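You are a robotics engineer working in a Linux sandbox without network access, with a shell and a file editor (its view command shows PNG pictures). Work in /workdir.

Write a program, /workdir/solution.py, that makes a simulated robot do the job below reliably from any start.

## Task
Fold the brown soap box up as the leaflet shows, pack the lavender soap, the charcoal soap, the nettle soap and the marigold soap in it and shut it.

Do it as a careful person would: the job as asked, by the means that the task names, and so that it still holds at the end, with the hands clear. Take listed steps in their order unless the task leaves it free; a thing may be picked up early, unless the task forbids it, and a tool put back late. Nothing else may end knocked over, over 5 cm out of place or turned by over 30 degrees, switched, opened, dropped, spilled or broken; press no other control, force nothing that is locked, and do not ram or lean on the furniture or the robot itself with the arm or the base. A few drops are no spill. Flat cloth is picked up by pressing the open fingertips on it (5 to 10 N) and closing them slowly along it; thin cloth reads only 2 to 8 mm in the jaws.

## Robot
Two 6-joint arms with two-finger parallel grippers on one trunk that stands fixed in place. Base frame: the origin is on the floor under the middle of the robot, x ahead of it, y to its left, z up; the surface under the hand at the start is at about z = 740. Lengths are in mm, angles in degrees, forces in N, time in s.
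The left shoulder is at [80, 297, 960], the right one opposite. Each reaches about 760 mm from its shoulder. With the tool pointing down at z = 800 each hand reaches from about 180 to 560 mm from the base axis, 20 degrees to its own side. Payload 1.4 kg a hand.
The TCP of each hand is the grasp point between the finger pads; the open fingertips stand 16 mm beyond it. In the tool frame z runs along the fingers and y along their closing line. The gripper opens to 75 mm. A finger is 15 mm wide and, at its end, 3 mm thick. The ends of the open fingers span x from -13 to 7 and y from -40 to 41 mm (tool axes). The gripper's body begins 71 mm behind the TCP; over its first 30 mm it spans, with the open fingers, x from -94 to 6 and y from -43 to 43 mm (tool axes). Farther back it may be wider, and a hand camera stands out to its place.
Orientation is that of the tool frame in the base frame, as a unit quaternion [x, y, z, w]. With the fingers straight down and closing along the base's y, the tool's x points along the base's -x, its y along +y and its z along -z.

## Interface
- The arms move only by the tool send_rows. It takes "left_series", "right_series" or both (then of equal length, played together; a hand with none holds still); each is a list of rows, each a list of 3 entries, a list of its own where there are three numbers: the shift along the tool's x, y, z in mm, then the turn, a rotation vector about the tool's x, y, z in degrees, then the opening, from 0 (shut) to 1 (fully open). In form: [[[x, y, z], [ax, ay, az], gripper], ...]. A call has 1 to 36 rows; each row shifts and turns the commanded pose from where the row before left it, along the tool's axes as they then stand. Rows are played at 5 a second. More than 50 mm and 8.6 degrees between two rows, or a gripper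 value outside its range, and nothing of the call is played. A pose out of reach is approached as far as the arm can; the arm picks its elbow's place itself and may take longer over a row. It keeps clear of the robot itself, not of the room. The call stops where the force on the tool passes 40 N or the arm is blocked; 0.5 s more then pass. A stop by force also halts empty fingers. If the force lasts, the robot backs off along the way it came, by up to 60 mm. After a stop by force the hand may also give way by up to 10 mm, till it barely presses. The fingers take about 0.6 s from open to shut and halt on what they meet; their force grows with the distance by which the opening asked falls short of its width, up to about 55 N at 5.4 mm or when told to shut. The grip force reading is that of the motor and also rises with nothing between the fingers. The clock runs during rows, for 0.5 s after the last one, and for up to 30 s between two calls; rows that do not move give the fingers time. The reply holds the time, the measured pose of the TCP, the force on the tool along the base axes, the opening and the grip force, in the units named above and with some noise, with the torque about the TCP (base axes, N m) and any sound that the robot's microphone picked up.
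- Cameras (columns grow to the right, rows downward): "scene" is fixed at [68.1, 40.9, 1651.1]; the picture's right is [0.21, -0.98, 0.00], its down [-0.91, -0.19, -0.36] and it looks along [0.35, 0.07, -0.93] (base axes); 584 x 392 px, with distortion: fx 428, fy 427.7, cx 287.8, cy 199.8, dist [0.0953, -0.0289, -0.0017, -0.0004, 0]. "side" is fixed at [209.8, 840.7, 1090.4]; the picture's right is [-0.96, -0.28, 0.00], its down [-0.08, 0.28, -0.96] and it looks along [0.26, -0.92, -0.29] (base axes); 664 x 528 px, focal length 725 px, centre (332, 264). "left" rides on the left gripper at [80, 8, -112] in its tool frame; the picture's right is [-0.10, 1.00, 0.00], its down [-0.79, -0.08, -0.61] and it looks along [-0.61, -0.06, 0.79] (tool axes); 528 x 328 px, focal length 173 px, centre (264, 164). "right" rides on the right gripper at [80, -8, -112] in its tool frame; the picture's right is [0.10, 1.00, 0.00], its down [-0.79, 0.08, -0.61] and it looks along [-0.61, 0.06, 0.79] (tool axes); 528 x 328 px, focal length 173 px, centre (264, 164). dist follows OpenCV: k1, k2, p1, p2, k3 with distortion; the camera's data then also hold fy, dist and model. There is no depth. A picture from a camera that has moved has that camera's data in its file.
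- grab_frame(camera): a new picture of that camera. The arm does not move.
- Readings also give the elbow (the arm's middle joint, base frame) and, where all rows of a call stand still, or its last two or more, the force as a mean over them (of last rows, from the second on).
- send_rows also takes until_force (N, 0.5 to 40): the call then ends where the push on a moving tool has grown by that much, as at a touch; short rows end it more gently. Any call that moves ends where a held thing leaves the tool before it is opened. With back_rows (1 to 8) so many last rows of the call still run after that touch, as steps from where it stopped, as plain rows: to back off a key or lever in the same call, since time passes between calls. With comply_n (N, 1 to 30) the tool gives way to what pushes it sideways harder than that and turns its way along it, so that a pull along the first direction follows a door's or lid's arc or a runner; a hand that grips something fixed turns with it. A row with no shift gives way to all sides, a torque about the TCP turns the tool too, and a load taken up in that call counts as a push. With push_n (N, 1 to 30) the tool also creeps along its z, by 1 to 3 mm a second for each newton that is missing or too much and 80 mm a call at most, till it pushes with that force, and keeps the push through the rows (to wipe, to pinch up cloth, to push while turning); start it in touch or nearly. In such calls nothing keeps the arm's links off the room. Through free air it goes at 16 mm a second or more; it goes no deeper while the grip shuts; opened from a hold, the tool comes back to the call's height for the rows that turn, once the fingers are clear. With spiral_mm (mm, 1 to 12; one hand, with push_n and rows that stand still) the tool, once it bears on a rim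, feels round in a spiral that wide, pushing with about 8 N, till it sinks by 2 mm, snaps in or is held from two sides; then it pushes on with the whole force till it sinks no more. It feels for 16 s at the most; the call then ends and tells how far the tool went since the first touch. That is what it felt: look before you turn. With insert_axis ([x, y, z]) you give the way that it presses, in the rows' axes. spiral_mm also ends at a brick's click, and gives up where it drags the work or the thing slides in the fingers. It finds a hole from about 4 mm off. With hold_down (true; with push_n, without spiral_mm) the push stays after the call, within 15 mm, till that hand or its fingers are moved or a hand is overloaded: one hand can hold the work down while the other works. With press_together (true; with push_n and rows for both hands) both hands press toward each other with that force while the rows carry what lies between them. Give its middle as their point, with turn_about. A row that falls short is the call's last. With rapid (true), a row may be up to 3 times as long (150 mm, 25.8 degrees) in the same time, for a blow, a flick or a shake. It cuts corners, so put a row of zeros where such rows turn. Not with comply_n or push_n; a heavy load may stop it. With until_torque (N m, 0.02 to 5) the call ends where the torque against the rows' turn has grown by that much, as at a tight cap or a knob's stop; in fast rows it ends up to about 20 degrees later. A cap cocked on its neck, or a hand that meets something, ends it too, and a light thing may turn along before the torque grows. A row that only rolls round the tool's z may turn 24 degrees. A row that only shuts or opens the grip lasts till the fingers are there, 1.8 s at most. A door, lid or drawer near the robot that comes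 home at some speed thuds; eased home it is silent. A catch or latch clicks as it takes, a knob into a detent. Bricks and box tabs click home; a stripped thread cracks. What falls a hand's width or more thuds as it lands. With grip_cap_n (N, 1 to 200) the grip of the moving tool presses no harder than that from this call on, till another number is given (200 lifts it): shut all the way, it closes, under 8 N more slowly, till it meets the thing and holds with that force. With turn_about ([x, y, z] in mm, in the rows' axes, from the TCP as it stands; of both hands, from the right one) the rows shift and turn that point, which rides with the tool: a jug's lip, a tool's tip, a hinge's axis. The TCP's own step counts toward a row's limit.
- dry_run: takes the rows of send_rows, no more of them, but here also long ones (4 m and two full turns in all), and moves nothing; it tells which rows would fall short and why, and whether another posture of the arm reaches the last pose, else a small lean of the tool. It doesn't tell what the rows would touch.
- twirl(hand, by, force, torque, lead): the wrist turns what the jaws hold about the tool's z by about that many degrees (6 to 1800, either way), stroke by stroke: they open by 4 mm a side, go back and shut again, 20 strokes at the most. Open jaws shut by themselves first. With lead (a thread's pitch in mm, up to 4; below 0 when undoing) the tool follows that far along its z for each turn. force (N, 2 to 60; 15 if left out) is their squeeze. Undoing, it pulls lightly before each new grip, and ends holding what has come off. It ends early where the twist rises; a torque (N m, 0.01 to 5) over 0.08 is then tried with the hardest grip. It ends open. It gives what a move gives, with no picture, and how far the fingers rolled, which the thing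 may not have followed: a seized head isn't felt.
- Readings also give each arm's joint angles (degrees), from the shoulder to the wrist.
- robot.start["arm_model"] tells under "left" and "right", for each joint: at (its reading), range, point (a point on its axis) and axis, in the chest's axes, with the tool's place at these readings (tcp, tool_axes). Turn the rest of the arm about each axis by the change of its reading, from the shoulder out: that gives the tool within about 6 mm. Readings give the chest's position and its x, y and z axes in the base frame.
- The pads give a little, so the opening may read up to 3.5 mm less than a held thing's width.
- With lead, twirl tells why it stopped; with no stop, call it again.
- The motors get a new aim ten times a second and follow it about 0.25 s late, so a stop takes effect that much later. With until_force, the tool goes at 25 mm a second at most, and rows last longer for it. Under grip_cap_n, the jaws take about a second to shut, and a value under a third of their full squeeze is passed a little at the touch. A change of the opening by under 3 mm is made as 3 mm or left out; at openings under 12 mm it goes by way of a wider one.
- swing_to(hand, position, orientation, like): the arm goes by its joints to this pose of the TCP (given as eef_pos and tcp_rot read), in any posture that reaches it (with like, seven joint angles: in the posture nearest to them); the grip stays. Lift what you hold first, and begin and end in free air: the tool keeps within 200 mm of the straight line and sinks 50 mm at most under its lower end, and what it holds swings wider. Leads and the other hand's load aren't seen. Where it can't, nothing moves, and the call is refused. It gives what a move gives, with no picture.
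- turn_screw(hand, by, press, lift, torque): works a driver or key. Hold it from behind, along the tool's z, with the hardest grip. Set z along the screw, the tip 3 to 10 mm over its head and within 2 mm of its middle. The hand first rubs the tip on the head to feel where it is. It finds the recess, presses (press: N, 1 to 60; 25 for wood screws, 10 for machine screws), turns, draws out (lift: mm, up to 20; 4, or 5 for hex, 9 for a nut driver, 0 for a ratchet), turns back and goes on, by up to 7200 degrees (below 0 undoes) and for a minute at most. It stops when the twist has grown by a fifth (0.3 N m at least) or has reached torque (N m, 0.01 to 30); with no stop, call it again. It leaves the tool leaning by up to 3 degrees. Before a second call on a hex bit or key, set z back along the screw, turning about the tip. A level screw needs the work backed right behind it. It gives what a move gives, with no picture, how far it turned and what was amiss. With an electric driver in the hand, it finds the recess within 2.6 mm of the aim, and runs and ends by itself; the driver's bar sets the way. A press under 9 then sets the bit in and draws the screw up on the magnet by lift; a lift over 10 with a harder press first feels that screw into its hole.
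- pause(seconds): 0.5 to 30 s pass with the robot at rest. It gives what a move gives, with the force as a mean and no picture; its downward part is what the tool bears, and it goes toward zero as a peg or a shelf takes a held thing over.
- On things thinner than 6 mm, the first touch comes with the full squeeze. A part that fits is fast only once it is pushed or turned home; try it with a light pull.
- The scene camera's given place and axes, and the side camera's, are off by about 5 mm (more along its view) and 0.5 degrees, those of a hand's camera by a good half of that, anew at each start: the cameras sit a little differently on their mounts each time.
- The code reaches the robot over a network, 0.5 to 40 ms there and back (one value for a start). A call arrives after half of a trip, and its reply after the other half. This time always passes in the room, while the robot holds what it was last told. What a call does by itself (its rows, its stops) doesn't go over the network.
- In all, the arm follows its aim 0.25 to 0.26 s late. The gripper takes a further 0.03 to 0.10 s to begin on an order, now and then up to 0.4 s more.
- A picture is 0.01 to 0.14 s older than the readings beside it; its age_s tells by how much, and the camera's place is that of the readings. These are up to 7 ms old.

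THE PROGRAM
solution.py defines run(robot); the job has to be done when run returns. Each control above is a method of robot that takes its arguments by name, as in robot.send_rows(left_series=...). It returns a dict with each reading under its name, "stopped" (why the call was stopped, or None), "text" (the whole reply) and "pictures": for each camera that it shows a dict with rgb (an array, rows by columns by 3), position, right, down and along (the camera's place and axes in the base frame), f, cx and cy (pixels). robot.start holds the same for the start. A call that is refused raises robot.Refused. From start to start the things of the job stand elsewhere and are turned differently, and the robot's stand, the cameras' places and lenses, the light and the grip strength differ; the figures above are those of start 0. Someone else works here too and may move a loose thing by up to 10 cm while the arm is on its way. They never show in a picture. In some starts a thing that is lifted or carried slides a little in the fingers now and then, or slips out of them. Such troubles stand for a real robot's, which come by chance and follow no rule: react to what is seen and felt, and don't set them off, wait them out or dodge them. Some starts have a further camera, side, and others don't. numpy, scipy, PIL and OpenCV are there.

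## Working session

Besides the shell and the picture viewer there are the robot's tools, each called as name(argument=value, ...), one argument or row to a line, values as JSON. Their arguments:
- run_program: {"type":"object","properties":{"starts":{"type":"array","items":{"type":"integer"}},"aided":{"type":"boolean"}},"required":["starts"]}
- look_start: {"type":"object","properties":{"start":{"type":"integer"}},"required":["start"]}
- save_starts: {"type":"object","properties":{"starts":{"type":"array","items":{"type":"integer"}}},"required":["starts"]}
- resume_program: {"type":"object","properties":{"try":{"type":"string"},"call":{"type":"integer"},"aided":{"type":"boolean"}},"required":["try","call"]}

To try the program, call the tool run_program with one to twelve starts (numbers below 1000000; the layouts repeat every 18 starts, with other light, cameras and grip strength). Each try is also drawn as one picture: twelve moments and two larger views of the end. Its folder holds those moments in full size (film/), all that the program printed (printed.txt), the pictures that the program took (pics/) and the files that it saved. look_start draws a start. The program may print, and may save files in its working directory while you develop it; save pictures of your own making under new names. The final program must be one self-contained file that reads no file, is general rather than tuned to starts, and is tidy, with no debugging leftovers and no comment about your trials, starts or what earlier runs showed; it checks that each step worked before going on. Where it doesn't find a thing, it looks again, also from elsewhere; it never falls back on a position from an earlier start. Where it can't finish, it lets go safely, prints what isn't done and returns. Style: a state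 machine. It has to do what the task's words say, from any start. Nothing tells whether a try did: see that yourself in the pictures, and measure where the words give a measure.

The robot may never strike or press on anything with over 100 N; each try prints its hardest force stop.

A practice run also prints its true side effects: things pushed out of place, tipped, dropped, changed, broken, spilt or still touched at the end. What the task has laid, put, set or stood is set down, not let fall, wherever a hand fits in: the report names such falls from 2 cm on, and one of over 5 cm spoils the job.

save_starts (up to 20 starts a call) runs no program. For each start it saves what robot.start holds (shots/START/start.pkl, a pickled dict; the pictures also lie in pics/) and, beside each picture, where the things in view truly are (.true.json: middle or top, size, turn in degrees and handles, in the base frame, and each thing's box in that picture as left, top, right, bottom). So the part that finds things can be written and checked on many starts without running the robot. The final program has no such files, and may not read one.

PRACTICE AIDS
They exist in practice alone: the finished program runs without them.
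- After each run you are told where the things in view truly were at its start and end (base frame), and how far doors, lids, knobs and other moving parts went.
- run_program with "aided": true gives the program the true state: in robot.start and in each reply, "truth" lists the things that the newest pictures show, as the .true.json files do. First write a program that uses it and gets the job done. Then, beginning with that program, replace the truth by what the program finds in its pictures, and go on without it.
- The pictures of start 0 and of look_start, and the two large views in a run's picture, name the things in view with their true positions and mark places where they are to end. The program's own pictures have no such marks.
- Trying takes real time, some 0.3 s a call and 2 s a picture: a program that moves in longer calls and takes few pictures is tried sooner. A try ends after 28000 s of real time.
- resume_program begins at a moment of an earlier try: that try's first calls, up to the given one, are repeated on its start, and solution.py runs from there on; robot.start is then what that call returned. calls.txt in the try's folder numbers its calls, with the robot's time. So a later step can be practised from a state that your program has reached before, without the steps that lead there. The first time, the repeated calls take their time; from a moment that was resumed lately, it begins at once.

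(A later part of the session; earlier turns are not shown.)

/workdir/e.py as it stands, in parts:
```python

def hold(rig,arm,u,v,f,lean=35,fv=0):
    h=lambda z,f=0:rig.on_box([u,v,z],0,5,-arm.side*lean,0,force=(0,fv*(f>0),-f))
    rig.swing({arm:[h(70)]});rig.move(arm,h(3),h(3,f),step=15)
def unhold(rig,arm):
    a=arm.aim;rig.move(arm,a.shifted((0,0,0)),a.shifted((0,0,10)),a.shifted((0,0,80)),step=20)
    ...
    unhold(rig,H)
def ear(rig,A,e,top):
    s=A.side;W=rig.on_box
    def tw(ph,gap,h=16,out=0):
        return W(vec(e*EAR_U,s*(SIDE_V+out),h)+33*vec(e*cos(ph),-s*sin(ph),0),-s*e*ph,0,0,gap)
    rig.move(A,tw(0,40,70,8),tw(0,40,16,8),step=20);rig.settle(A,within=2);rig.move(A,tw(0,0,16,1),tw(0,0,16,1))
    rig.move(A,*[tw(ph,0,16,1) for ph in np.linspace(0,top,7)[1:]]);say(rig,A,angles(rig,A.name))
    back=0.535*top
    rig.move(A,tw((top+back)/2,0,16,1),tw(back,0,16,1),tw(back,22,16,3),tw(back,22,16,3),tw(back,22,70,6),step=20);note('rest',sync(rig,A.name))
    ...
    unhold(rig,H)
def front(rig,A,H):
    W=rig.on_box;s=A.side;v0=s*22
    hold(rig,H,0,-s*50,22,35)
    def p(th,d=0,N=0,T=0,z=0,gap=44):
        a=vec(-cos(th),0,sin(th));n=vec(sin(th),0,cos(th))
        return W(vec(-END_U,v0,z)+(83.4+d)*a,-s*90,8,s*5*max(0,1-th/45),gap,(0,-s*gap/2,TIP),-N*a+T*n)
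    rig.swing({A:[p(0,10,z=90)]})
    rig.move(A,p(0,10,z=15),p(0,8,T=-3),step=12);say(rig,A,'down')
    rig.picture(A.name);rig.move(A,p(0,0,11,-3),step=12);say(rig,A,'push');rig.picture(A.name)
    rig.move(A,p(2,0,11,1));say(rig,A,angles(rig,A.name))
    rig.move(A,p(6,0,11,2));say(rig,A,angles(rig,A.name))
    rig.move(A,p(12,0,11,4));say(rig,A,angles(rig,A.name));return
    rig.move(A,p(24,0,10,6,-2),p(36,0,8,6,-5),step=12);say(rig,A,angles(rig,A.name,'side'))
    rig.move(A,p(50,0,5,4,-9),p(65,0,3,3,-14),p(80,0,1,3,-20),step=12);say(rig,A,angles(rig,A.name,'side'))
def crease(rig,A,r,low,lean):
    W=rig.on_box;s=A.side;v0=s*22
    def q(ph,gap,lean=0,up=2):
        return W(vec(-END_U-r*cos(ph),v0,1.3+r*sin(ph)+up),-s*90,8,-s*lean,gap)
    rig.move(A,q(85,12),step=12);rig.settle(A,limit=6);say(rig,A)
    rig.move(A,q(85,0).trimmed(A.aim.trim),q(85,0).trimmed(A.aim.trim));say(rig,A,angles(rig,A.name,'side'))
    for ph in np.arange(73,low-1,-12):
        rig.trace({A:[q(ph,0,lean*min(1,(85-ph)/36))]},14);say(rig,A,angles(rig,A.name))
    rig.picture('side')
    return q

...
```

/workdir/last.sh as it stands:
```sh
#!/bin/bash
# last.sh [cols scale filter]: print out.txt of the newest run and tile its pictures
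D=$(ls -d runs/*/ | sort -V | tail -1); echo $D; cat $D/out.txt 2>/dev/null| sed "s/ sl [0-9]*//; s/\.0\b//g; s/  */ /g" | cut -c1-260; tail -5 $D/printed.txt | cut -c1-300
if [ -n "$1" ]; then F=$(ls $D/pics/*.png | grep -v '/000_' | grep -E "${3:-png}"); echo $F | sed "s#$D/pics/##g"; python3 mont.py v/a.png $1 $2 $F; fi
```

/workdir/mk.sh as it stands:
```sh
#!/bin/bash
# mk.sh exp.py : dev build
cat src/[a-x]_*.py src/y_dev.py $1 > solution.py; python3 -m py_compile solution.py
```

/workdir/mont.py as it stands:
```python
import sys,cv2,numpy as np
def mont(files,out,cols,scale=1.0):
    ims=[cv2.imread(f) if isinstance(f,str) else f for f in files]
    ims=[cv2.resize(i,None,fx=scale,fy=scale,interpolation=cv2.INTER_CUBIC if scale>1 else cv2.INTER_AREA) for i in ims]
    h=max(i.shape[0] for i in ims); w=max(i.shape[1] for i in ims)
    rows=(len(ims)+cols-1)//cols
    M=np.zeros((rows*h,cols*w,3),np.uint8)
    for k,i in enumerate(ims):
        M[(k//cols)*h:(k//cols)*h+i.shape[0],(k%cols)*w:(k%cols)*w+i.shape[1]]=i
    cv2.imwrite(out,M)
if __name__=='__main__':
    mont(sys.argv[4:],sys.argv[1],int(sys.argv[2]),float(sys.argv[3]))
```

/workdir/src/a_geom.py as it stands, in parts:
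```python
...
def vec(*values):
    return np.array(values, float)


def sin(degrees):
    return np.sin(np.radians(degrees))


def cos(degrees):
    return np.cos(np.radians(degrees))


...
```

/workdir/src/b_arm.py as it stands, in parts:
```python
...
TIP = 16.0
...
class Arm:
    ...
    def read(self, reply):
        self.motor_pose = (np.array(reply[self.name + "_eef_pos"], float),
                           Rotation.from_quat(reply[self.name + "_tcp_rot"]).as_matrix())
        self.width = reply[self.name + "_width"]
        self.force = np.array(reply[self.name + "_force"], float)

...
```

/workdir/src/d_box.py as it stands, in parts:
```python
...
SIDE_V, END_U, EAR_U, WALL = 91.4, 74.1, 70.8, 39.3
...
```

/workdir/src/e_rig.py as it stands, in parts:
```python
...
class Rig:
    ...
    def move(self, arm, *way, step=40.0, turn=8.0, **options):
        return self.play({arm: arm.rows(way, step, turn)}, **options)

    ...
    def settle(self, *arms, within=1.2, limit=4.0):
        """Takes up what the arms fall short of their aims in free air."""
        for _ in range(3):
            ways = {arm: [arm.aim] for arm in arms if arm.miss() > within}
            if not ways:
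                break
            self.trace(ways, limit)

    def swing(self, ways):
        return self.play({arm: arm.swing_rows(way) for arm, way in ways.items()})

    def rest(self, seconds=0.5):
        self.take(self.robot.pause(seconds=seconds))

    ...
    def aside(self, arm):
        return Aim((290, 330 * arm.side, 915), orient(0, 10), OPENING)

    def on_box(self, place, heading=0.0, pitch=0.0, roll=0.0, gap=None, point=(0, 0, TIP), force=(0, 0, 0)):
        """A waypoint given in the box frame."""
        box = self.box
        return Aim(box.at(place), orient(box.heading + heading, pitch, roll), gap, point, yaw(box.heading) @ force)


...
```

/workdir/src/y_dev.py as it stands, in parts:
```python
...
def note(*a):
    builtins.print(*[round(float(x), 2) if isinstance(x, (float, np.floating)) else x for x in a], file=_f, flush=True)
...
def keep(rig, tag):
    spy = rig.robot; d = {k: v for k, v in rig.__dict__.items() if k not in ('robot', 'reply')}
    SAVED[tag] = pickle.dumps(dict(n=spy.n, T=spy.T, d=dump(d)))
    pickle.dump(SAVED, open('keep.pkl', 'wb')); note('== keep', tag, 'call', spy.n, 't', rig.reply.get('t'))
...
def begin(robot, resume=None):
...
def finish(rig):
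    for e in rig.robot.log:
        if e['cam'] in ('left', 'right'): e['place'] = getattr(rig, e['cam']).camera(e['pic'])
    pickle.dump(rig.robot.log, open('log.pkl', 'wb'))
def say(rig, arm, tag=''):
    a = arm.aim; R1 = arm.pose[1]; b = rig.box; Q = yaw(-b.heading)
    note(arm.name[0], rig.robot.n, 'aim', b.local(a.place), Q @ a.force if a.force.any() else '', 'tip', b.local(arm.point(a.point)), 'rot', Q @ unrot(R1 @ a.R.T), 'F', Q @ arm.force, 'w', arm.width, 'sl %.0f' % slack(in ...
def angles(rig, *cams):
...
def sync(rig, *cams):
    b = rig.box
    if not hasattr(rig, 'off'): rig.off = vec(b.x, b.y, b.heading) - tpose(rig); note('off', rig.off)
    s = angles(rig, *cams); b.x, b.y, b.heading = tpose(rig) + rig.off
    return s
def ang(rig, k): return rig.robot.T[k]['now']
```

View /workdir/v/a.png

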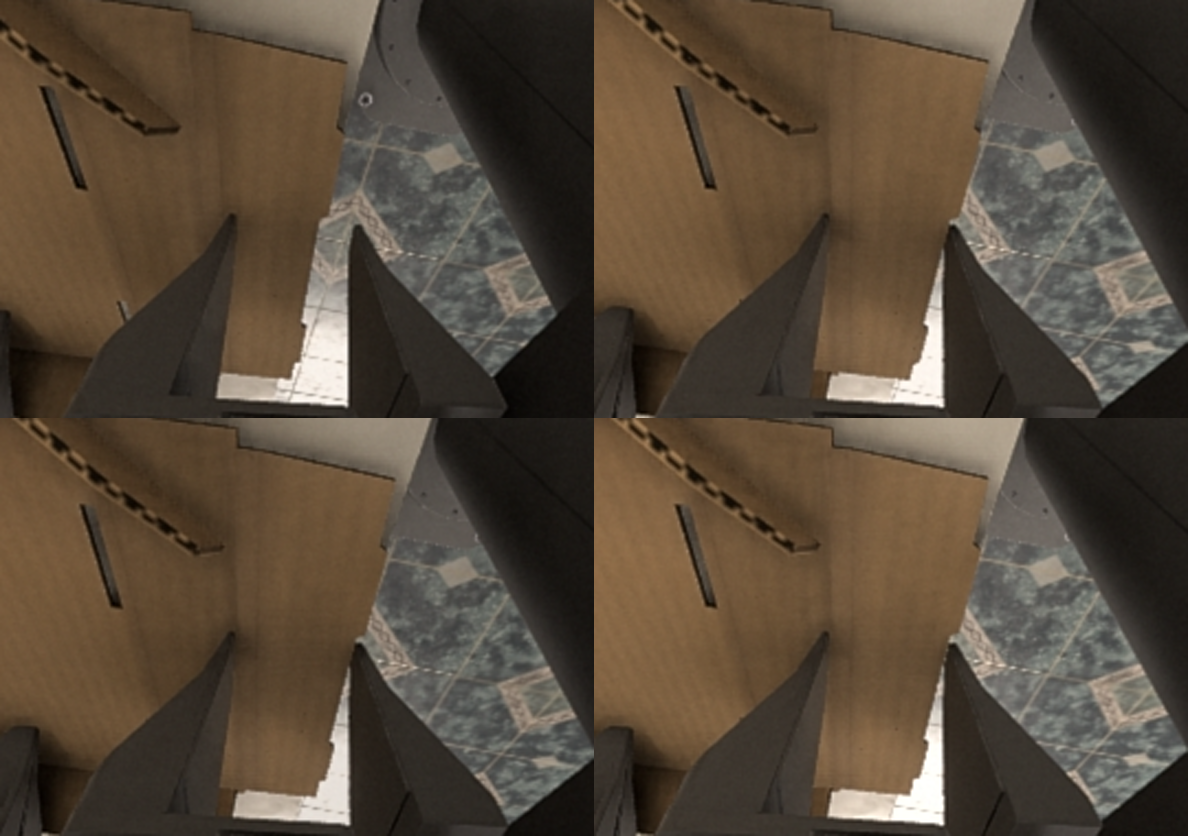

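```bash
cd /workdir; cat >> x1.py <<'E'
def shift(rig,A,x,y,h):
    s=A.side;W=rig.on_box;b=rig.box
    g=lambda gap,z,out=1:W([0,s*(SIDE_V+out),z],0,0,0,gap)
    rig.swing({A:[g(40,75,8)]});rig.move(A,g(40,16,8),step=20);rig.settle(A,within=2);rig.move(A,g(0,16),g(0,16))
    b.x,b.y,b.heading=x,y,h
    rig.move(A,g(0,16),step=15,turn=4);rig.settle(A)
    rig.move(A,g(0,16,6),g(24,16,8),g(24,16,8),g(24,75,8),step=20);note('shift',sync(rig,A.name))
E
cat > e9.py <<'E'

def run(robot):
    rig=begin(robot,('028_start9','ears'));L,R=rig.arms;W=rig.on_box;b=rig.box
    shift(rig,R,392,10,0)
    rig.rest();keep(rig,'ears')
    front(rig,R,L)
    assert ang(rig,'front wall')>40
    rig.rest();keep(rig,'front')
    q=crease(rig,R,46.2,25,0)
    finish(rig)
E
cat x1.py e9.py > e.py; ./mk.sh e.py
```

```text
(no output)
```

resume_program(
  try="028_start9",
  call=135,
  aided=true,
)

```text
start 9: the program crashed; ended at 205 s after 22 calls; force stops 0; side effects: soap box is still touched; picture: runs/030_start9/film.png
truly, at the start (base frame, mm): brown soap box middle [374.0, 34.0, 741.0], turned -86.0 degrees; lavender soap middle [606.0, 240.0, 752.0], turned -57.0 degrees; brown soap box inside top [376.0, 34.0, 743.0], turned -86.0 degrees; charcoal soap middle [328.0, 259.0, 752.0], turned 31.0 degrees; nettle soap middle [359.0, -174.0, 752.0], turned 147.0 degrees; marigold soap middle [561.0, -206.0, 752.0], turned 85.0 degrees; brown soap box right front ear middle [287.0, -84.0, 741.0], turned to 0.0 degrees (shut 90.0, open 0.0); brown soap box right side middle [382.0, -77.0, 741.0], turned to 0.0 degrees (shut 90.0, open 0.0); brown soap box left front ear middle [271.0, 138.0, 741.0], turned to 0.0 degrees (shut 90.0, open 0.0);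 brown soap box front wall middle [280.0, 27.0, 741.0], turned to -0.0 degrees (shut 90.0, open 0.0); brown soap box wall top middle [258.0, 25.0, 741.0], turned to -0.0 degrees (shut 90.0, open 0.0); brown soap box left side middle [366.0, 145.0, 741.0], turned to 0.0 degrees (shut 90.0, open 0.0); brown soap box inner wall middle [235.0, 24.0, 741.0], turned to -0.0 degrees (shut 90.0, open 0.0); brown soap box right back ear middle [475.0, -70.0, 741.0], turned to 0.0 degrees (shut 90.0, open 0.0); brown soap box back wall middle [467.0, 41.0, 741.0], turned to -0.0 degrees (shut 90.0, open 0.0); brown soap box left back ear middle [459.0, 151.0, 741.0], turned to 0.0 degrees (shut 90.0, open 0.0)
truly, at the end (base frame, mm): brown soap box middle [397.0, 6.0, 741.0], turned -87.0 degrees; lavender soap middle [606.0, 240.0, 752.0], turned -57.0 degrees; brown soap box inside top [398.0, 6.0, 743.0], turned -87.0 degrees; charcoal soap middle [328.0, 259.0, 752.0], turned 31.0 degrees; nettle soap middle [359.0, -174.0, 752.0], turned 147.0 degrees; marigold soap middle [561.0, -206.0, 752.0], turned 85.0 degrees; brown soap box left side middle [391.0, 104.0, 760.0], turned to 68.5 degrees (shut 90.0, open 0.0); brown soap box left back ear middle [471.0, 90.0, 767.0], turned to 67.3 degrees (shut 90.0, open 0.0); brown soap box front wall middle [303.0, 0.0, 742.0], turned to 0.1 degrees (shut 90.0, open 0.0); brown soap box left front ear middle [301.0, 87.0, 764.0], turned to 33.7 degrees (shut 90.0, open 0.0); brown soap box right front ear middle [311.0, -86.0, 765.0], turned to 34.1 degrees (shut 90.0, open 0.0); brown soap box wall top middle [280.0, -1.0, 742.0], turned to -0.0 degrees (shut 90.0, open 0.0); brown soap box back wall middle [490.0, 11.0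, 742.0], turned to 0.2 degrees (shut 90.0, open 0.0); brown soap box inner wall middle [258.0, -2.0, 742.0], turned to -0.1 degrees (shut 90.0, open 0.0); brown soap box right side middle [403.0, -93.0, 760.0], turned to 66.9 degrees (shut 90.0, open 0.0); brown soap box right back ear middle [480.0, -70.0, 767.0], turned to 67.6 degrees (shut 90.0, open 0.0)
truly, parts that move: brown soap box right front ear turns from 90 (shut) to 0 (open) degrees: 0 at the start, 0 to 34.3 on the way, 34.1 at the end; brown soap box right side turns from 90 (shut) to 0 (open) degrees: 0 at the start, 0 to 89.7 on the way, 66.9 at the end; brown soap box left front ear turns from 90 (shut) to 0 (open) degrees: 0 at the start, 0 to 33.8 on the way, 33.7 at the end; brown soap box front wall turns from 90 (shut) to 0 (open) degrees: -0 at the start, -0 to 0.1 on the way, 0.1 at the end; brown soap box wall top turns from 90 (shut) to 0 (open) degrees: -0 at the start, -0 to -0 on the way, -0 at the end; brown soap box left side turns from 90 (shut) to 0 (open) degrees: 0 at the start, 0 to 68.6 on the way, 68.5 at the end; brown soap box inner wall turns from 90 (shut) to 0 (open) degrees: -0 at the start, -0.1 to -0 on the way, -0.1 at the end; brown soap box right back ear turns from 90 (shut) to 0 (open) degrees: 0 at the start, 0 to 67.8 on the way, 67.6 at the end
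Traceback (most recent call last):
  File "solution.py", line 766, in run
    assert ang(rig,'front wall')>40
           ^^^^^^^^^^^^^^^^^^^^^^^^
AssertionError
```

```bash
cd /workdir; ./last.sh
```

```text
runs/030_start9/
shift [LBE=67 LS=68 RBE=68 RFE=34 RS=67 box=389,6,742/1/0]
== keep ears call 146 t 189
r 150 aim [-165.5 -22. 0. ] [ 0. 0. -3.] tip [-168.9 -24. 1.7] rot [-0.4 0.3 -0. ] F [ 0.3 -1.2 9.6] w 44 down
r 151 aim [-157.5 -22. 0. ] [11. -0. -3.] tip [-148.8 -26.2 2.7] rot [-0.5 -1.9 -0.5] F [-9.8 -4.8 1.5] w 44.5 push
r 154 aim [-141.6 -22. 44. ] [10. 0. 0.2] tip [-82.3 -6. 55.4] rot [ 3.1 -12.6 -1.5] F [-0.8 -0.5 -1.4] w 44 [BW=0 LFE=34 box=397,6,741/3/0]
r 157 aim [-88.6 -22. 62.1] [ 3.1 0. -0.5] tip [-69.4 -17.1 65.3] rot [ 1.2 -4.5 -0.4] F [-6.5 -5.2 0.3] w 44 []
  File "solution.py", line 766, in run
    assert ang(rig,'front wall')>40
           ^^^^^^^^^^^^^^^^^^^^^^^^
AssertionError
```

```bash
cd /workdir; python3 - <<'E'
s=open('x1.py').read()
s=s.replace("def hold(rig,arm,u,v,f,lean=35,fv=0):","def hold(rig,arm,u,v,f,lean=35,fv=0,fu=0):").replace("force=(0,fv*(f>0),-f))","force=(fu*(f>0),fv*(f>0),-f))")
a=s.index('def front(');b=s.index('def crease(')
s=s[:a]+'''def front(rig,A,H):
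    W=rig.on_box;s=A.side;v0=s*18
    hold(rig,H,0,-s*50,26,35,fu=-5);say(rig,H)
    def p(th,d=0,N=0,T=0,z=0,gap=75):
        a=vec(-cos(th),0,sin(th));n=vec(sin(th),0,cos(th))
        return W(vec(-END_U,v0,z)+(83.4+d)*a,-s*90,3,s*5*max(0,1-th/45),gap,(0,-s*gap/2,TIP),-N*a+T*n)
    rig.swing({A:[p(0,8,z=90)]})
    rig.move(A,p(0,8,z=15),p(0,5,T=-3),step=12);say(rig,A,'down')
    rig.move(A,p(0,0,12,-4),step=12);say(rig,A,angles(rig,A.name))
    for a in ((2,0,12,1),(6,0,12,2),(12,0,12,4),(24,0,11,6,-2),(36,0,8,6,-5)):
        rig.move(A,p(*a),step=12);say(rig,A,angles(rig,A.name))
    rig.move(A,p(50,0,5,4,-9),p(65,0,3,3,-14),p(80,0,1,3,-20),step=12);say(rig,A,angles(rig,A.name,'side'))
'''+s[b:]
open('x1.py','w').write(s)
E
cat > e9.py <<'E'

def run(robot):
    rig=begin(robot,('030_start9','ears'));L,R=rig.arms;W=rig.on_box;b=rig.box
    front(rig,R,L)
    if ang(rig,'front wall')>40:
        rig.rest();keep(rig,'front')
        q=crease(rig,R,46.2,25,0)
    finish(rig)
E
cat x1.py e9.py > e.py; ./mk.sh e.py
```

```text
(no output)
```

resume_program(
  try="030_start9",
  call=146,
  aided=true,
)

```text
start 9: the program ran to its end; ended at 207 s after 19 calls; force stops 0; side effects: soap box is still touched; picture: runs/031_start9/film.png
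truly, at the start (base frame, mm): brown soap box middle [374.0, 34.0, 741.0], turned -86.0 degrees; lavender soap middle [606.0, 240.0, 752.0], turned -57.0 degrees; brown soap box inside top [376.0, 34.0, 743.0], turned -86.0 degrees; charcoal soap middle [328.0, 259.0, 752.0], turned 31.0 degrees; nettle soap middle [359.0, -174.0, 752.0], turned 147.0 degrees; marigold soap middle [561.0, -206.0, 752.0], turned 85.0 degrees; brown soap box right front ear middle [287.0, -84.0, 741.0], turned to 0.0 degrees (shut 90.0, open 0.0); brown soap box right side middle [382.0, -77.0, 741.0], turned to 0.0 degrees (shut 90.0, open 0.0); brown soap box left front ear middle [271.0, 138.0, 741.0], turned to 0.0 degrees (shut 90.0, open 0.0); brown soap box front wall middle [280.0, 27.0, 741.0], turned to -0.0 degrees (shut 90.0, open 0.0); brown soap box wall top middle [258.0, 25.0, 741.0], turned to -0.0 degrees (shut 90.0, open 0.0); brown soap box left side middle [366.0, 145.0, 741.0], turned to 0.0 degrees (shut 90.0, open 0.0); brown soap box inner wall middle [235.0, 24.0, 741.0], turned to -0.0 degrees (shut 90.0, open 0.0); brown soap box right back ear middle [475.0, -70.0, 741.0], turned to 0.0 degrees (shut 90.0, open 0.0); brown soap box back wall middle [467.0, 41.0, 741.0], turned to -0.0 degrees (shut 90.0, open 0.0); brown soap box left back ear middle [459.0, 151.0, 741.0], turned to 0.0 degrees (shut 90.0, open 0.0)
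truly, at the end (base frame, mm): brown soap box middle [390.0, 6.0, 741.0], turned -89.0 degrees; lavender soap middle [606.0, 240.0, 752.0], turned -57.0 degrees; brown soap box inside top [391.0, 6.0, 743.0], turned -89.0 degrees; charcoal soap middle [328.0, 259.0, 752.0], turned 31.0 degrees; nettle soap middle [359.0, -174.0, 752.0], turned 147.0 degrees; marigold soap middle [561.0, -206.0, 752.0], turned 85.0 degrees; brown soap box left side middle [388.0, 105.0, 759.0], turned to 65.5 degrees (shut 90.0, open 0.0); brown soap box left back ear middle [467.0, 88.0, 768.0], turned to 67.4 degrees (shut 90.0, open 0.0); brown soap box left front ear middle [297.0, 91.0, 765.0], turned to 33.9 degrees (shut 90.0, open 0.0); brown soap box front wall middle [296.0, 4.0, 742.0], turned to 1.3 degrees (shut 90.0, open 0.0); brown soap box right front ear middle [301.0, -83.0, 765.0], turned to 34.4 degrees (shut 90.0, open 0.0); brown soap box back wall middle [483.0, 8.0, 741.0], turned to 0.1 degrees (shut 90.0, open 0.0); brown soap box right side middle [392.0, -94.0, 759.0], turned to 65.3 degrees (shut 90.0, open 0.0); brown soap box wall top middle [273.0, 3.0, 743.0], turned to 2.5 degrees (shut 90.0, open 0.0); brown soap box inner wall middle [251.0, 3.0, 744.0], turned to -1.4 degrees (shut 90.0, open 0.0); brown soap box right back ear middle [470.0, -74.0, 768.0], turned to 67.7 degrees (shut 90.0, open 0.0)
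truly, parts that move: brown soap box right front ear turns from 90 (shut) to 0 (open) degrees: 0 at the start, 0 to 34.9 on the way, 34.4 at the end; brown soap box right side turns from 90 (shut) to 0 (open) degrees: 0 at the start, 0 to 89.7 on the way, 65.3 at the end; brown soap box left front ear turns from 90 (shut) to 0 (open) degrees: 0 at the start, 0 to 35 on the way, 33.9 at the end; brown soap box front wall turns from 90 (shut) to 0 (open) degrees: -0 at the start, -0 to 17.5 on the way, 1.3 at the end; brown soap box wall top turns from 90 (shut) to 0 (open) degrees: -0 at the start, -0 to 18.6 on the way, 2.5 at the end; brown soap box left side turns from 90 (shut) to 0 (open) degrees: 0 at the start, 0 to 68.6 on the way, 65.5 at the end; brown soap box inner wall turns from 90 (shut) to 0 (open) degrees: -0 at the start, -1.4 to 14 on the way, -1.4 at the end; brown soap box right back ear turns from 90 (shut) to 0 (open) degrees: 0 at the start, 0 to 67.8 on the way, 67.7 at the end
```

```bash
cd /workdir; ./last.sh
```

```text
runs/031_start9/
l 148 aim [-0. 50. 3.] [ -5. 0. -26.] tip [-8.5 54.6 -0.7] rot [1. 2.1 0.2] F [ 4.2 2.2 26.8] w 0 
r 150 aim [-162.5 -18. 0. ] [ 0. 0. -3.] tip [-164.9 -20.7 1.3] rot [-0.4 0.4 0. ] F [-3.5 -3.7 5.4] w 75 down
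r 152 aim [-157.5 -18. 0. ] [12. 0. -4.] tip [-153.1 -21.2 2. ] rot [-0.4 -1.3 -0.3] F [-12.4 -5. 0.2] w 75 [LBE=67 LFE=34 LS=68 RBE=68 RFE=34 RS=67 box=388,6,741/1/0]
r 154 aim [-157.4 -18. 2.9] [12. -0. 0.6] tip [-153.1 -21.2 5. ] rot [-0.7 -1.1 -0.5] F [-10.8 -2.8 0.1] w 75 [FW=2 WT=0 box=389,6,741/1/0]
r 156 aim [-157. -18. 8.7] [12.1 0. 0.7] tip [-152.5 -21.2 7.4] rot [-0.9 -1.3 -0.6] F [-10.9 -1.4 -1.9] w 75 [FW=3 IW=0 WT=1]
r 158 aim [-155.7 -18. 17.3] [12.6 -0. 1.4] tip [-150.4 -21.9 18.1] rot [-0.9 -1.2 -0.6] F [-9.1 1.8 -2.2] w 75 [FW=6 IW=4 WT=5]
r 160 aim [-150.3 -18. 31.9] [12.5 0. 1. ] tip [-144.2 -22.1 34.4] rot [-0.7 -1.4 -0.7] F [-9.9 -1.4 0.5] w 75 [FW=12 IW=11 WT=12 box=390,6,741/1/0]
r 162 aim [-141.6 -18. 44. ] [10. 0. 0.2] tip [-136.9 -22.3 46.4] rot [-0.5 -1.1 -0.9] F [-8.8 -2.3 -0.8] w 75 [FW=18 IW=14 LFE=35 LS=66 RFE=35 RS=65 WT=19]
r 165 aim [-88.6 -18. 62.1] [ 3.1 0. -0.5] tip [-69.9 -14.2 63. ] rot [ 1.5 -4.6 -0.3] F [-5.9 -4.1 -0.8] w 74.8 [FW=1 IW=-1 LFE=34 RFE=34 WT=2]
```

```bash
cd /workdir
python3 - <<'E'
s=open('x1.py').read()
a=s.index("    rig.swing({A:[p(0,8,z=90)]})");b=s.index('def crease(')
s=s[:a]+'''    rig.swing({A:[p(0,8,z=90)]})
    rig.move(A,p(0,8,z=15),p(0,5,T=-3),step=12)
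    rig.move(A,p(0,0,11,-4),step=12);say(rig,A)
    rig.move(A,p(2,0,10,1),p(10,0,8,2),p(22,0,6,3),step=12);say(rig,A,angles(rig,A.name))
    rig.move(A,p(34,0,5,4),step=12);say(rig,A,angles(rig,A.name))
    rig.move(A,p(46,0,5,4),step=12);say(rig,A,angles(rig,A.name))
    rig.move(A,p(58,0,4,3),step=12);say(rig,A,angles(rig,A.name))
    rig.move(A,p(40,0,3,2),p(25,0,1),p(15,14),p(0,10,z=4),step=15);note('rest',sync(rig,A.name))
    th=ang(rig,'front wall')+0.5*ang(rig,'wall top')+0.45*ang(rig,'inner wall');z=-min(25,83*sin(th)-3)
    rig.move(A,p(th,0,4,0,z),p(th+15,0,5,2,z),p(55,0,4,3,z),step=12);say(rig,A,angles(rig,A.name))
    rig.move(A,p(70,0,2,3,z),p(85,0,0,3,z),step=12);say(rig,A,angles(rig,A.name,'side'))
'''+s[b:]
open('x1.py','w').write(s)
E
cat x1.py e9.py > e.py; ./mk.sh e.py
```

```text
(no output)
```

resume_program(
  try="030_start9",
  call=146,
  aided=true,
)

```text
start 9: the program ran to its end; ended at 212 s after 20 calls; force stops 0; side effects: soap box is still touched; picture: runs/032_start9/film.png
truly, at the start (base frame, mm): brown soap box middle [374.0, 34.0, 741.0], turned -86.0 degrees; lavender soap middle [606.0, 240.0, 752.0], turned -57.0 degrees; brown soap box inside top [376.0, 34.0, 743.0], turned -86.0 degrees; charcoal soap middle [328.0, 259.0, 752.0], turned 31.0 degrees; nettle soap middle [359.0, -174.0, 752.0], turned 147.0 degrees; marigold soap middle [561.0, -206.0, 752.0], turned 85.0 degrees; brown soap box right front ear middle [287.0, -84.0, 741.0], turned to 0.0 degrees (shut 90.0, open 0.0); brown soap box right side middle [382.0, -77.0, 741.0], turned to 0.0 degrees (shut 90.0, open 0.0); brown soap box left front ear middle [271.0, 138.0, 741.0], turned to 0.0 degrees (shut 90.0, open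 0.0); brown soap box front wall middle [280.0, 27.0, 741.0], turned to -0.0 degrees (shut 90.0, open 0.0); brown soap box wall top middle [258.0, 25.0, 741.0], turned to -0.0 degrees (shut 90.0, open 0.0); brown soap box left side middle [366.0, 145.0, 741.0], turned to 0.0 degrees (shut 90.0, open 0.0); brown soap box inner wall middle [235.0, 24.0, 741.0], turned to -0.0 degrees (shut 90.0, open 0.0); brown soap box right back ear middle [475.0, -70.0, 741.0], turned to 0.0 degrees (shut 90.0, open 0.0); brown soap box back wall middle [467.0, 41.0, 741.0], turned to -0.0 degrees (shut 90.0, open 0.0); brown soap box left back ear middle [459.0, 151.0, 741.0], turned to 0.0 degrees (shut 90.0, open 0.0)
truly, at the end (base frame, mm): brown soap box middle [388.0, 6.0, 741.0], turned -89.0 degrees; lavender soap middle [606.0, 240.0, 752.0], turned -57.0 degrees; brown soap box inside top [390.0, 6.0, 743.0], turned -89.0 degrees; charcoal soap middle [328.0, 259.0, 752.0], turned 31.0 degrees; nettle soap middle [359.0, -174.0, 752.0], turned 147.0 degrees; marigold soap middle [561.0, -206.0, 752.0], turned 85.0 degrees; brown soap box left side middle [387.0, 105.0, 760.0], turned to 67.9 degrees (shut 90.0, open 0.0); brown soap box left back ear middle [467.0, 86.0, 767.0], turned to 67.4 degrees (shut 90.0, open 0.0); brown soap box left front ear middle [296.0, 91.0, 765.0], turned to 33.8 degrees (shut 90.0, open 0.0); brown soap box back wall middle [482.0, 7.0, 741.0], turned to 0.1 degrees (shut 90.0, open 0.0); brown soap box front wall middle [295.0, 5.0, 742.0], turned to 0.8 degrees (shut 90.0, open 0.0); brown soap box right side middle [390.0, -93.0, 760.0], turned to 67.0 degrees (shut 90.0, open 0.0); brown soap box right front ear middle [299.0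, -82.0, 765.0], turned to 34.2 degrees (shut 90.0, open 0.0); brown soap box wall top middle [272.0, 4.0, 742.0], turned to -0.2 degrees (shut 90.0, open 0.0); brown soap box right back ear middle [468.0, -73.0, 767.0], turned to 67.7 degrees (shut 90.0, open 0.0); brown soap box inner wall middle [249.0, 4.0, 742.0], turned to 0.1 degrees (shut 90.0, open 0.0)
truly, parts that move: brown soap box right front ear turns from 90 (shut) to 0 (open) degrees: 0 at the start, 0 to 34.2 on the way, 34.2 at the end; brown soap box right side turns from 90 (shut) to 0 (open) degrees: 0 at the start, 0 to 67.1 on the way, 67 at the end; brown soap box left front ear turns from 90 (shut) to 0 (open) degrees: 0 at the start, 0 to 33.9 on the way, 33.8 at the end; brown soap box front wall turns from 90 (shut) to 0 (open) degrees: -0 at the start, -0 to 12.4 on the way, 0.8 at the end; brown soap box wall top turns from 90 (shut) to 0 (open) degrees: -0 at the start, -0.2 to 8.4 on the way, -0.2 at the end; brown soap box left side turns from 90 (shut) to 0 (open) degrees: 0 at the start, 0 to 68.5 on the way, 67.9 at the end; brown soap box inner wall turns from 90 (shut) to 0 (open) degrees: -0 at the start, -0 to 7.1 on the way, 0.1 at the end; brown soap box right back ear turns from 90 (shut) to 0 (open) degrees: 0 at the start, 0 to 67.7 on the way, 67.7 at the end
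```

```bash
cd /workdir; ./last.sh
```

```text
runs/032_start9/
l 148 aim [-0. 50. 3.] [ -5. 0. -26.] tip [-8.4 54.5 -0.8] rot [0.7 1.7 0.3] F [ 1.2 4.3 28.5] w 0 
r 151 aim [-157.5 -18. 0. ] [11. -0. -4.] tip [-153.7 -20.7 1.7] rot [-0.6 -1.2 -0.4] F [-12.7 -5.5 3.1] w 75 
r 153 aim [-151.4 -18. 31.2] [6.7 0. 0.5] tip [-149.8 -20.2 30.1] rot [-0.6 -0.7 -0.6] F [-6.3 0.2 -2. ] w 75 [FW=12 IW=7 LBE=67 LFE=34 LS=68 RBE=68 RFE=34 RS=67 WT=8 box=388,6,741/1/0]
r 155 aim [-143.2 -18. 46.6] [6.4 0. 0.5] tip [-117.4 -12.9 49.1] rot [ 0.8 -5. -0.9] F [-0.6 -0.7 -0.7] w 74.8 [FW=1 IW=0 WT=-0]
r 157 aim [-132. -18. 60.] [ 6.4 0. -0.8] tip [-95.7 -9.1 59.7] rot [ 2.3 -8. -0.8] F [-0.8 -1.1 -0.2] w 74.8 []
r 159 aim [-118.3 -18. 70.7] [ 4.7 0. -1.8] tip [-91.9 -12.3 69.2] rot [ 1.4 -6. -0.3] F [-5.5 -7.3 0.7] w 74.8 []
rest []
r 163 aim [-121.9 -18. 70.1] [ 4.8 0. -1.6] tip [-93.6 -12.5 68.7] rot [ 1.5 -6.6 -0.3] F [-4.8 -5.3 0.3] w 74.8 []
r 166 aim [-81.4 -18. 84.9] [ 3. -0. 0.3] tip [-64.1 -13.4 87.7] rot [ 1.1 -4.5 -0.2] F [ 1.8 2.4 -1.4] w 74.8 []
```

```bash
cd /workdir
python3 - <<'E'
s=open('x1.py').read()
a=s.index("    rig.move(A,p(2,0,10,1),p(10,0,8,2)");b=s.index("    th=ang(rig,'front wall')+")
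s=s[:a]+'''    way=[p(2,0,11,1),p(12,0,11,2),p(24,-1,11,2),p(34,-3,11,2),p(42,-5,11,1)]
    rig.move(A,*way,step=12);say(rig,A,angles(rig,A.name))
    rig.move(A,p(32,-2,6),p(20,0,2),p(12,12),p(0,10,z=4),step=15);note('rest',sync(rig,A.name))
'''+s[b:]
open('x1.py','w').write(s)
E
cat x1.py e9.py > e.py; ./mk.sh e.py
```

```text
(no output)
```

resume_program(
  try="030_start9",
  call=146,
  aided=true,
)

```text
start 9: the program ran to its end; ended at 210 s after 14 calls; force stops 0; side effects: soap box is still touched; picture: runs/033_start9/film.png
truly, at the start (base frame, mm): brown soap box middle [374.0, 34.0, 741.0], turned -86.0 degrees; lavender soap middle [606.0, 240.0, 752.0], turned -57.0 degrees; brown soap box inside top [376.0, 34.0, 743.0], turned -86.0 degrees; charcoal soap middle [328.0, 259.0, 752.0], turned 31.0 degrees; nettle soap middle [359.0, -174.0, 752.0], turned 147.0 degrees; marigold soap middle [561.0, -206.0, 752.0], turned 85.0 degrees; brown soap box right front ear middle [287.0, -84.0, 741.0], turned to 0.0 degrees (shut 90.0, open 0.0); brown soap box right side middle [382.0, -77.0, 741.0], turned to 0.0 degrees (shut 90.0, open 0.0); brown soap box left front ear middle [271.0, 138.0, 741.0], turned to 0.0 degrees (shut 90.0, open 0.0); brown soap box front wall middle [280.0, 27.0, 741.0], turned to -0.0 degrees (shut 90.0, open 0.0); brown soap box wall top middle [258.0, 25.0, 741.0], turned to -0.0 degrees (shut 90.0, open 0.0); brown soap box left side middle [366.0, 145.0, 741.0], turned to 0.0 degrees (shut 90.0, open 0.0); brown soap box inner wall middle [235.0, 24.0, 741.0], turned to -0.0 degrees (shut 90.0, open 0.0); brown soap box right back ear middle [475.0, -70.0, 741.0], turned to 0.0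 degrees (shut 90.0, open 0.0); brown soap box back wall middle [467.0, 41.0, 741.0], turned to -0.0 degrees (shut 90.0, open 0.0); brown soap box left back ear middle [459.0, 151.0, 741.0], turned to 0.0 degrees (shut 90.0, open 0.0)
truly, at the end (base frame, mm): brown soap box middle [389.0, 6.0, 741.0], turned -89.0 degrees; lavender soap middle [606.0, 240.0, 752.0], turned -57.0 degrees; brown soap box inside top [390.0, 6.0, 743.0], turned -89.0 degrees; charcoal soap middle [328.0, 259.0, 752.0], turned 31.0 degrees; nettle soap middle [359.0, -174.0, 752.0], turned 147.0 degrees; marigold soap middle [561.0, -206.0, 752.0], turned 85.0 degrees; brown soap box left side middle [387.0, 109.0, 757.0], turned to 52.7 degrees (shut 90.0, open 0.0); brown soap box left back ear middle [467.0, 94.0, 769.0], turned to 67.4 degrees (shut 90.0, open 0.0); brown soap box left front ear middle [298.0, 95.0, 766.0], turned to 39.0 degrees (shut 90.0, open 0.0); brown soap box front wall middle [297.0, 4.0, 751.0], turned to 27.6 degrees (shut 90.0, open 0.0); brown soap box back wall middle [482.0, 7.0, 741.0], turned to 0.1 degrees (shut 90.0, open 0.0); brown soap box wall top middle [277.0, 4.0, 762.0], turned to 6.0 degrees (shut 90.0, open 0.0); brown soap box inner wall middle [258.0, 4.0, 774.0], turned to -0.3 degrees (shut 90.0, open 0.0); brown soap box right front ear middle [300.0, -88.0, 766.0], turned to 38.2 degrees (shut 90.0, open 0.0); brown soap box right side middle [390.0, -98.0, 757.0], turned to 51.1 degrees (shut 90.0, open 0.0); brown soap box right back ear middle [469.0, -81.0, 769.0], turned to 67.7 degrees (shut 90.0, open 0.0)
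truly, parts that move: brown soap box right front ear turns from 90 (shut) to 0 (open) degrees: 0 at the start, 0 to 49 on the way, 38.2 at the end; brown soap box right side turns from 90 (shut) to 0 (open) degrees: 0 at the start, 0 to 67.1 on the way, 51.1 at the end; brown soap box left front ear turns from 90 (shut) to 0 (open) degrees: 0 at the start, 0 to 48.9 on the way, 39 at the end; brown soap box front wall turns from 90 (shut) to 0 (open) degrees: -0 at the start, -0 to 36.3 on the way, 27.6 at the end; brown soap box wall top turns from 90 (shut) to 0 (open) degrees: -0 at the start, -0 to 21.7 on the way, 6 at the end; brown soap box left side turns from 90 (shut) to 0 (open) degrees: 0 at the start, 0 to 68.5 on the way, 52.7 at the end; brown soap box inner wall turns from 90 (shut) to 0 (open) degrees: -0 at the start, -0.8 to 14.2 on the way, -0.3 at the end; brown soap box right back ear turns from 90 (shut) to 0 (open) degrees: 0 at the start, 0 to 67.7 on the way, 67.7 at the end
```

```bash
cd /workdir; ./last.sh
```

```text
runs/033_start9/
l 148 aim [-0. 50. 3.] [ -5. 0. -26.] tip [-7.3 55.3 -0.5] rot [1. 1.9 0.5] F [ 7. 1.1 28.4] w 0 
r 151 aim [-157.5 -18. 0. ] [11. -0. -4.] tip [-153.5 -20.1 2.1] rot [-0.5 -1.2 -0.3] F [-8.4 0.9 1.8] w 75 
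r 153 aim [-132.4 -18. 52.5] [ 8.8 0. -6.6] tip [-137. -21.1 45.8] rot [-0.5 0.6 -0.9] F [-6.9 2.1 3.4] w 75 [FW=16 IW=14 LBE=67 LFE=34 LS=67 RBE=68 RFE=34 RS=66 WT=22 box=389,6,741/1/0]
rest [FW=0 IW=-1 WT=5]
r 157 aim [-121.9 -18. 67.9] [ 4.8 0. -1.6] tip [-121.9 -16.9 64.3] rot [ 0.7 -0.7 -0.3] F [-5.2 -0.8 0.2] w 75 [FW=36 IW=12 LFE=49 LS=54 RFE=49 RS=54 WT=21]
r 160 aim [-81.4 -18. 82.6] [ 3. -0. 0.3] tip [-73.1 -16.5 87. ] rot [ 0.7 -2.2 -0.4] F [-2. -2.1 0.4] w 74.8 [FW=28 IW=-0 LFE=39 LS=53 RFE=38 RS=51 WT=6]
```

```bash
cd /workdir
python3 - <<'E'
s=open('x1.py').read()
a=s.index("def ear(");b=s.index('def front(')
s=s[:a]+'''def ear(rig,A,e,first,top):
    s=A.side;W=rig.on_box
    def tw(ph,gap,h=16,out=1,turn=None):
        t=ph if turn is None else turn
        return W(vec(e*EAR_U,s*(SIDE_V+out),h)+35*vec(e*cos(ph),-s*sin(ph),0),-s*(t if e>0 else 180-t),0,0,gap)
    rig.swing({A:[tw(0,50,75,7,first)]})
    rig.move(A,tw(0,50,16,7,first),step=20);rig.settle(A,within=2);rig.move(A,tw(first,0),tw(first,0));say(rig,A,angles(rig,A.name))
    rig.move(A,*[tw(ph,0) for ph in np.linspace(first,top,9)[1:]]);say(rig,A,angles(rig,A.name))
    back=0.535*top
    rig.move(A,*[tw(ph,0) for ph in np.linspace(top,back,4)[1:]],tw(back,18,16,4),tw(back,18,16,4),tw(back,18,70,6),step=20);note('rest',sync(rig,A.name))
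def squeeze_ear(rig,A):
    s=A.side;W=rig.on_box
    def p(along,inner,outer,h=18):
        return W([EAR_U+along,s*(SIDE_V-(inner+outer)/2),h],0,0,0,inner-outer)
    rig.move(A,p(42,22,-22,70),p(42,22,-22),step=20)
    rig.move(A,p(10,24,-20),p(-6,24,-16),p(-18,20,-8),p(-26,14,-3),step=8);say(rig,A,angles(rig,A.name))
    rig.move(A,p(-26,1.5,1.5),p(-26,1.5,1.5));say(rig,A,angles(rig,A.name))
    rig.move(A,p(-26,14,-2),p(-18,22,-4),p(-6,24,-10),p(10,24,-18),p(16,24,-20),p(16,24,-20,70),step=12);note('rest',sync(rig,A.name))
def ears(rig,A,H):
    hold(rig,H,0,H.side*45,15,35)
    ear(rig,A,-1,25,162);ear(rig,A,1,0,120);squeeze_ear(rig,A)
    rig.swing({A:[rig.on_box([0,A.side*130,130],0,0,0,40)]})
    unhold(rig,H)
'''+s[b:]
s=s.replace("p(42,-5,11,1)]","p(46,-7,11,2)]")
open('x1.py','w').write(s)
E
cat > e9.py <<'E'

def run(robot):
    rig=begin(robot,('025_start9','sides'));L,R=rig.arms;W=rig.on_box;b=rig.box
    rig.swing({L:[rig.aside(L)]})
    shift(rig,R,392,10,0)
    ears(rig,R,L);ears(rig,L,R)
    rig.swing({a:[rig.aside(a)] for a in rig.arms});note(sync(rig,'scene','side'))
    rig.rest();keep(rig,'ears')
    front(rig,R,L)
    if ang(rig,'front wall')>40:
        rig.rest();keep(rig,'front')
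        q=crease(rig,R,46.2,25,0)
    finish(rig)
E
cat x1.py e9.py > e.py; ./mk.sh e.py
```

```text
(no output)
```

resume_program(
  try="025_start9",
  call=94,
  aided=true,
)

```text
start 9: the program ran to its end; ended at 259 s after 109 calls; force stops 0; side effects: soap box is still touched; soap box inner is still touched; picture: runs/034_start9/film.png
truly, at the start (base frame, mm): brown soap box middle [374.0, 34.0, 741.0], turned -86.0 degrees; lavender soap middle [606.0, 240.0, 752.0], turned -57.0 degrees; brown soap box inside top [376.0, 34.0, 743.0], turned -86.0 degrees; charcoal soap middle [328.0, 259.0, 752.0], turned 31.0 degrees; nettle soap middle [359.0, -174.0, 752.0], turned 147.0 degrees; marigold soap middle [561.0, -206.0, 752.0], turned 85.0 degrees; brown soap box right front ear middle [287.0, -84.0, 741.0], turned to 0.0 degrees (shut 90.0, open 0.0); brown soap box right side middle [382.0, -77.0, 741.0], turned to 0.0 degrees (shut 90.0, open 0.0); brown soap box left front ear middle [271.0, 138.0, 741.0], turned to 0.0 degrees (shut 90.0, open 0.0); brown soap box front wall middle [280.0, 27.0, 741.0], turned to -0.0 degrees (shut 90.0, open 0.0); brown soap box wall top middle [258.0, 25.0, 741.0], turned to -0.0 degrees (shut 90.0, open 0.0); brown soap box left side middle [366.0, 145.0, 741.0], turned to 0.0 degrees (shut 90.0, open 0.0); brown soap box inner wall middle [235.0, 24.0, 741.0], turned to -0.0 degrees (shut 90.0, open 0.0); brown soap box right back ear middle [475.0, -70.0, 741.0], turned to 0.0 degrees (shut 90.0, open 0.0); brown soap box back wall middle [467.0, 41.0, 741.0], turned to -0.0 degrees (shut 90.0, open 0.0); brown soap box left back ear middle [459.0, 151.0, 741.0], turned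 to 0.0 degrees (shut 90.0, open 0.0)
truly, at the end (base frame, mm): brown soap box middle [393.0, 6.0, 741.0], turned -93.0 degrees; lavender soap middle [606.0, 240.0, 752.0], turned -57.0 degrees; brown soap box inside top [394.0, 6.0, 743.0], turned -93.0 degrees; charcoal soap middle [328.0, 259.0, 752.0], turned 31.0 degrees; nettle soap middle [359.0, -174.0, 752.0], turned 147.0 degrees; marigold soap middle [561.0, -206.0, 752.0], turned 85.0 degrees; brown soap box inner wall middle [279.0, 13.0, 779.0], turned to 18.1 degrees (shut 90.0, open 0.0); brown soap box wall top middle [281.0, 13.0, 757.0], turned to 53.0 degrees (shut 90.0, open 0.0); brown soap box left side middle [399.0, 105.0, 760.0], turned to 68.6 degrees (shut 90.0, open 0.0); brown soap box front wall middle [300.0, 12.0, 748.0], turned to 18.2 degrees (shut 90.0, open 0.0); brown soap box right front ear middle [314.0, -67.0, 769.0], turned to 82.5 degrees (shut 90.0, open 0.0); brown soap box left back ear middle [466.0, 80.0, 768.0], turned to 95.5 degrees (shut 90.0, open 0.0); brown soap box left front ear middle [324.0, 87.0, 768.0], turned to 82.9 degrees (shut 90.0, open 0.0); brown soap box back wall middle [486.0, 1.0, 742.0], turned to 0.5 degrees (shut 90.0, open 0.0); brown soap box right side middle [387.0, -93.0, 759.0], turned to 66.1 degrees (shut 90.0, open 0.0); brown soap box right back ear middle [458.0, -77.0, 768.0], turned to 91.8 degrees (shut 90.0, open 0.0)
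truly, parts that move: brown soap box right front ear turns from 90 (shut) to 0 (open) degrees: 0 at the start, 0 to 160.7 on the way, 82.5 at the end; brown soap box right side turns from 90 (shut) to 0 (open) degrees: 0 at the start, 0 to 90.2 on the way, 66.1 at the end; brown soap box left front ear turns from 90 (shut) to 0 (open) degrees: 0 at the start, -1.4 to 159.8 on the way, 82.9 at the end; brown soap box front wall turns from 90 (shut) to 0 (open) degrees: -0 at the start, -0 to 79.3 on the way, 18.2 at the end; brown soap box wall top turns from 90 (shut) to 0 (open) degrees: -0 at the start, -0 to 53 on the way, 53 at the end; brown soap box left side turns from 90 (shut) to 0 (open) degrees: 0 at the start, 0 to 92.5 on the way, 68.6 at the end; brown soap box inner wall turns from 90 (shut) to 0 (open) degrees: -0 at the start, -1.5 to 18.1 on the way, 18.1 at the end; brown soap box right back ear turns from 90 (shut) to 0 (open) degrees: 0 at the start, -0.1 to 172.1 on the way, 91.8 at the end
```

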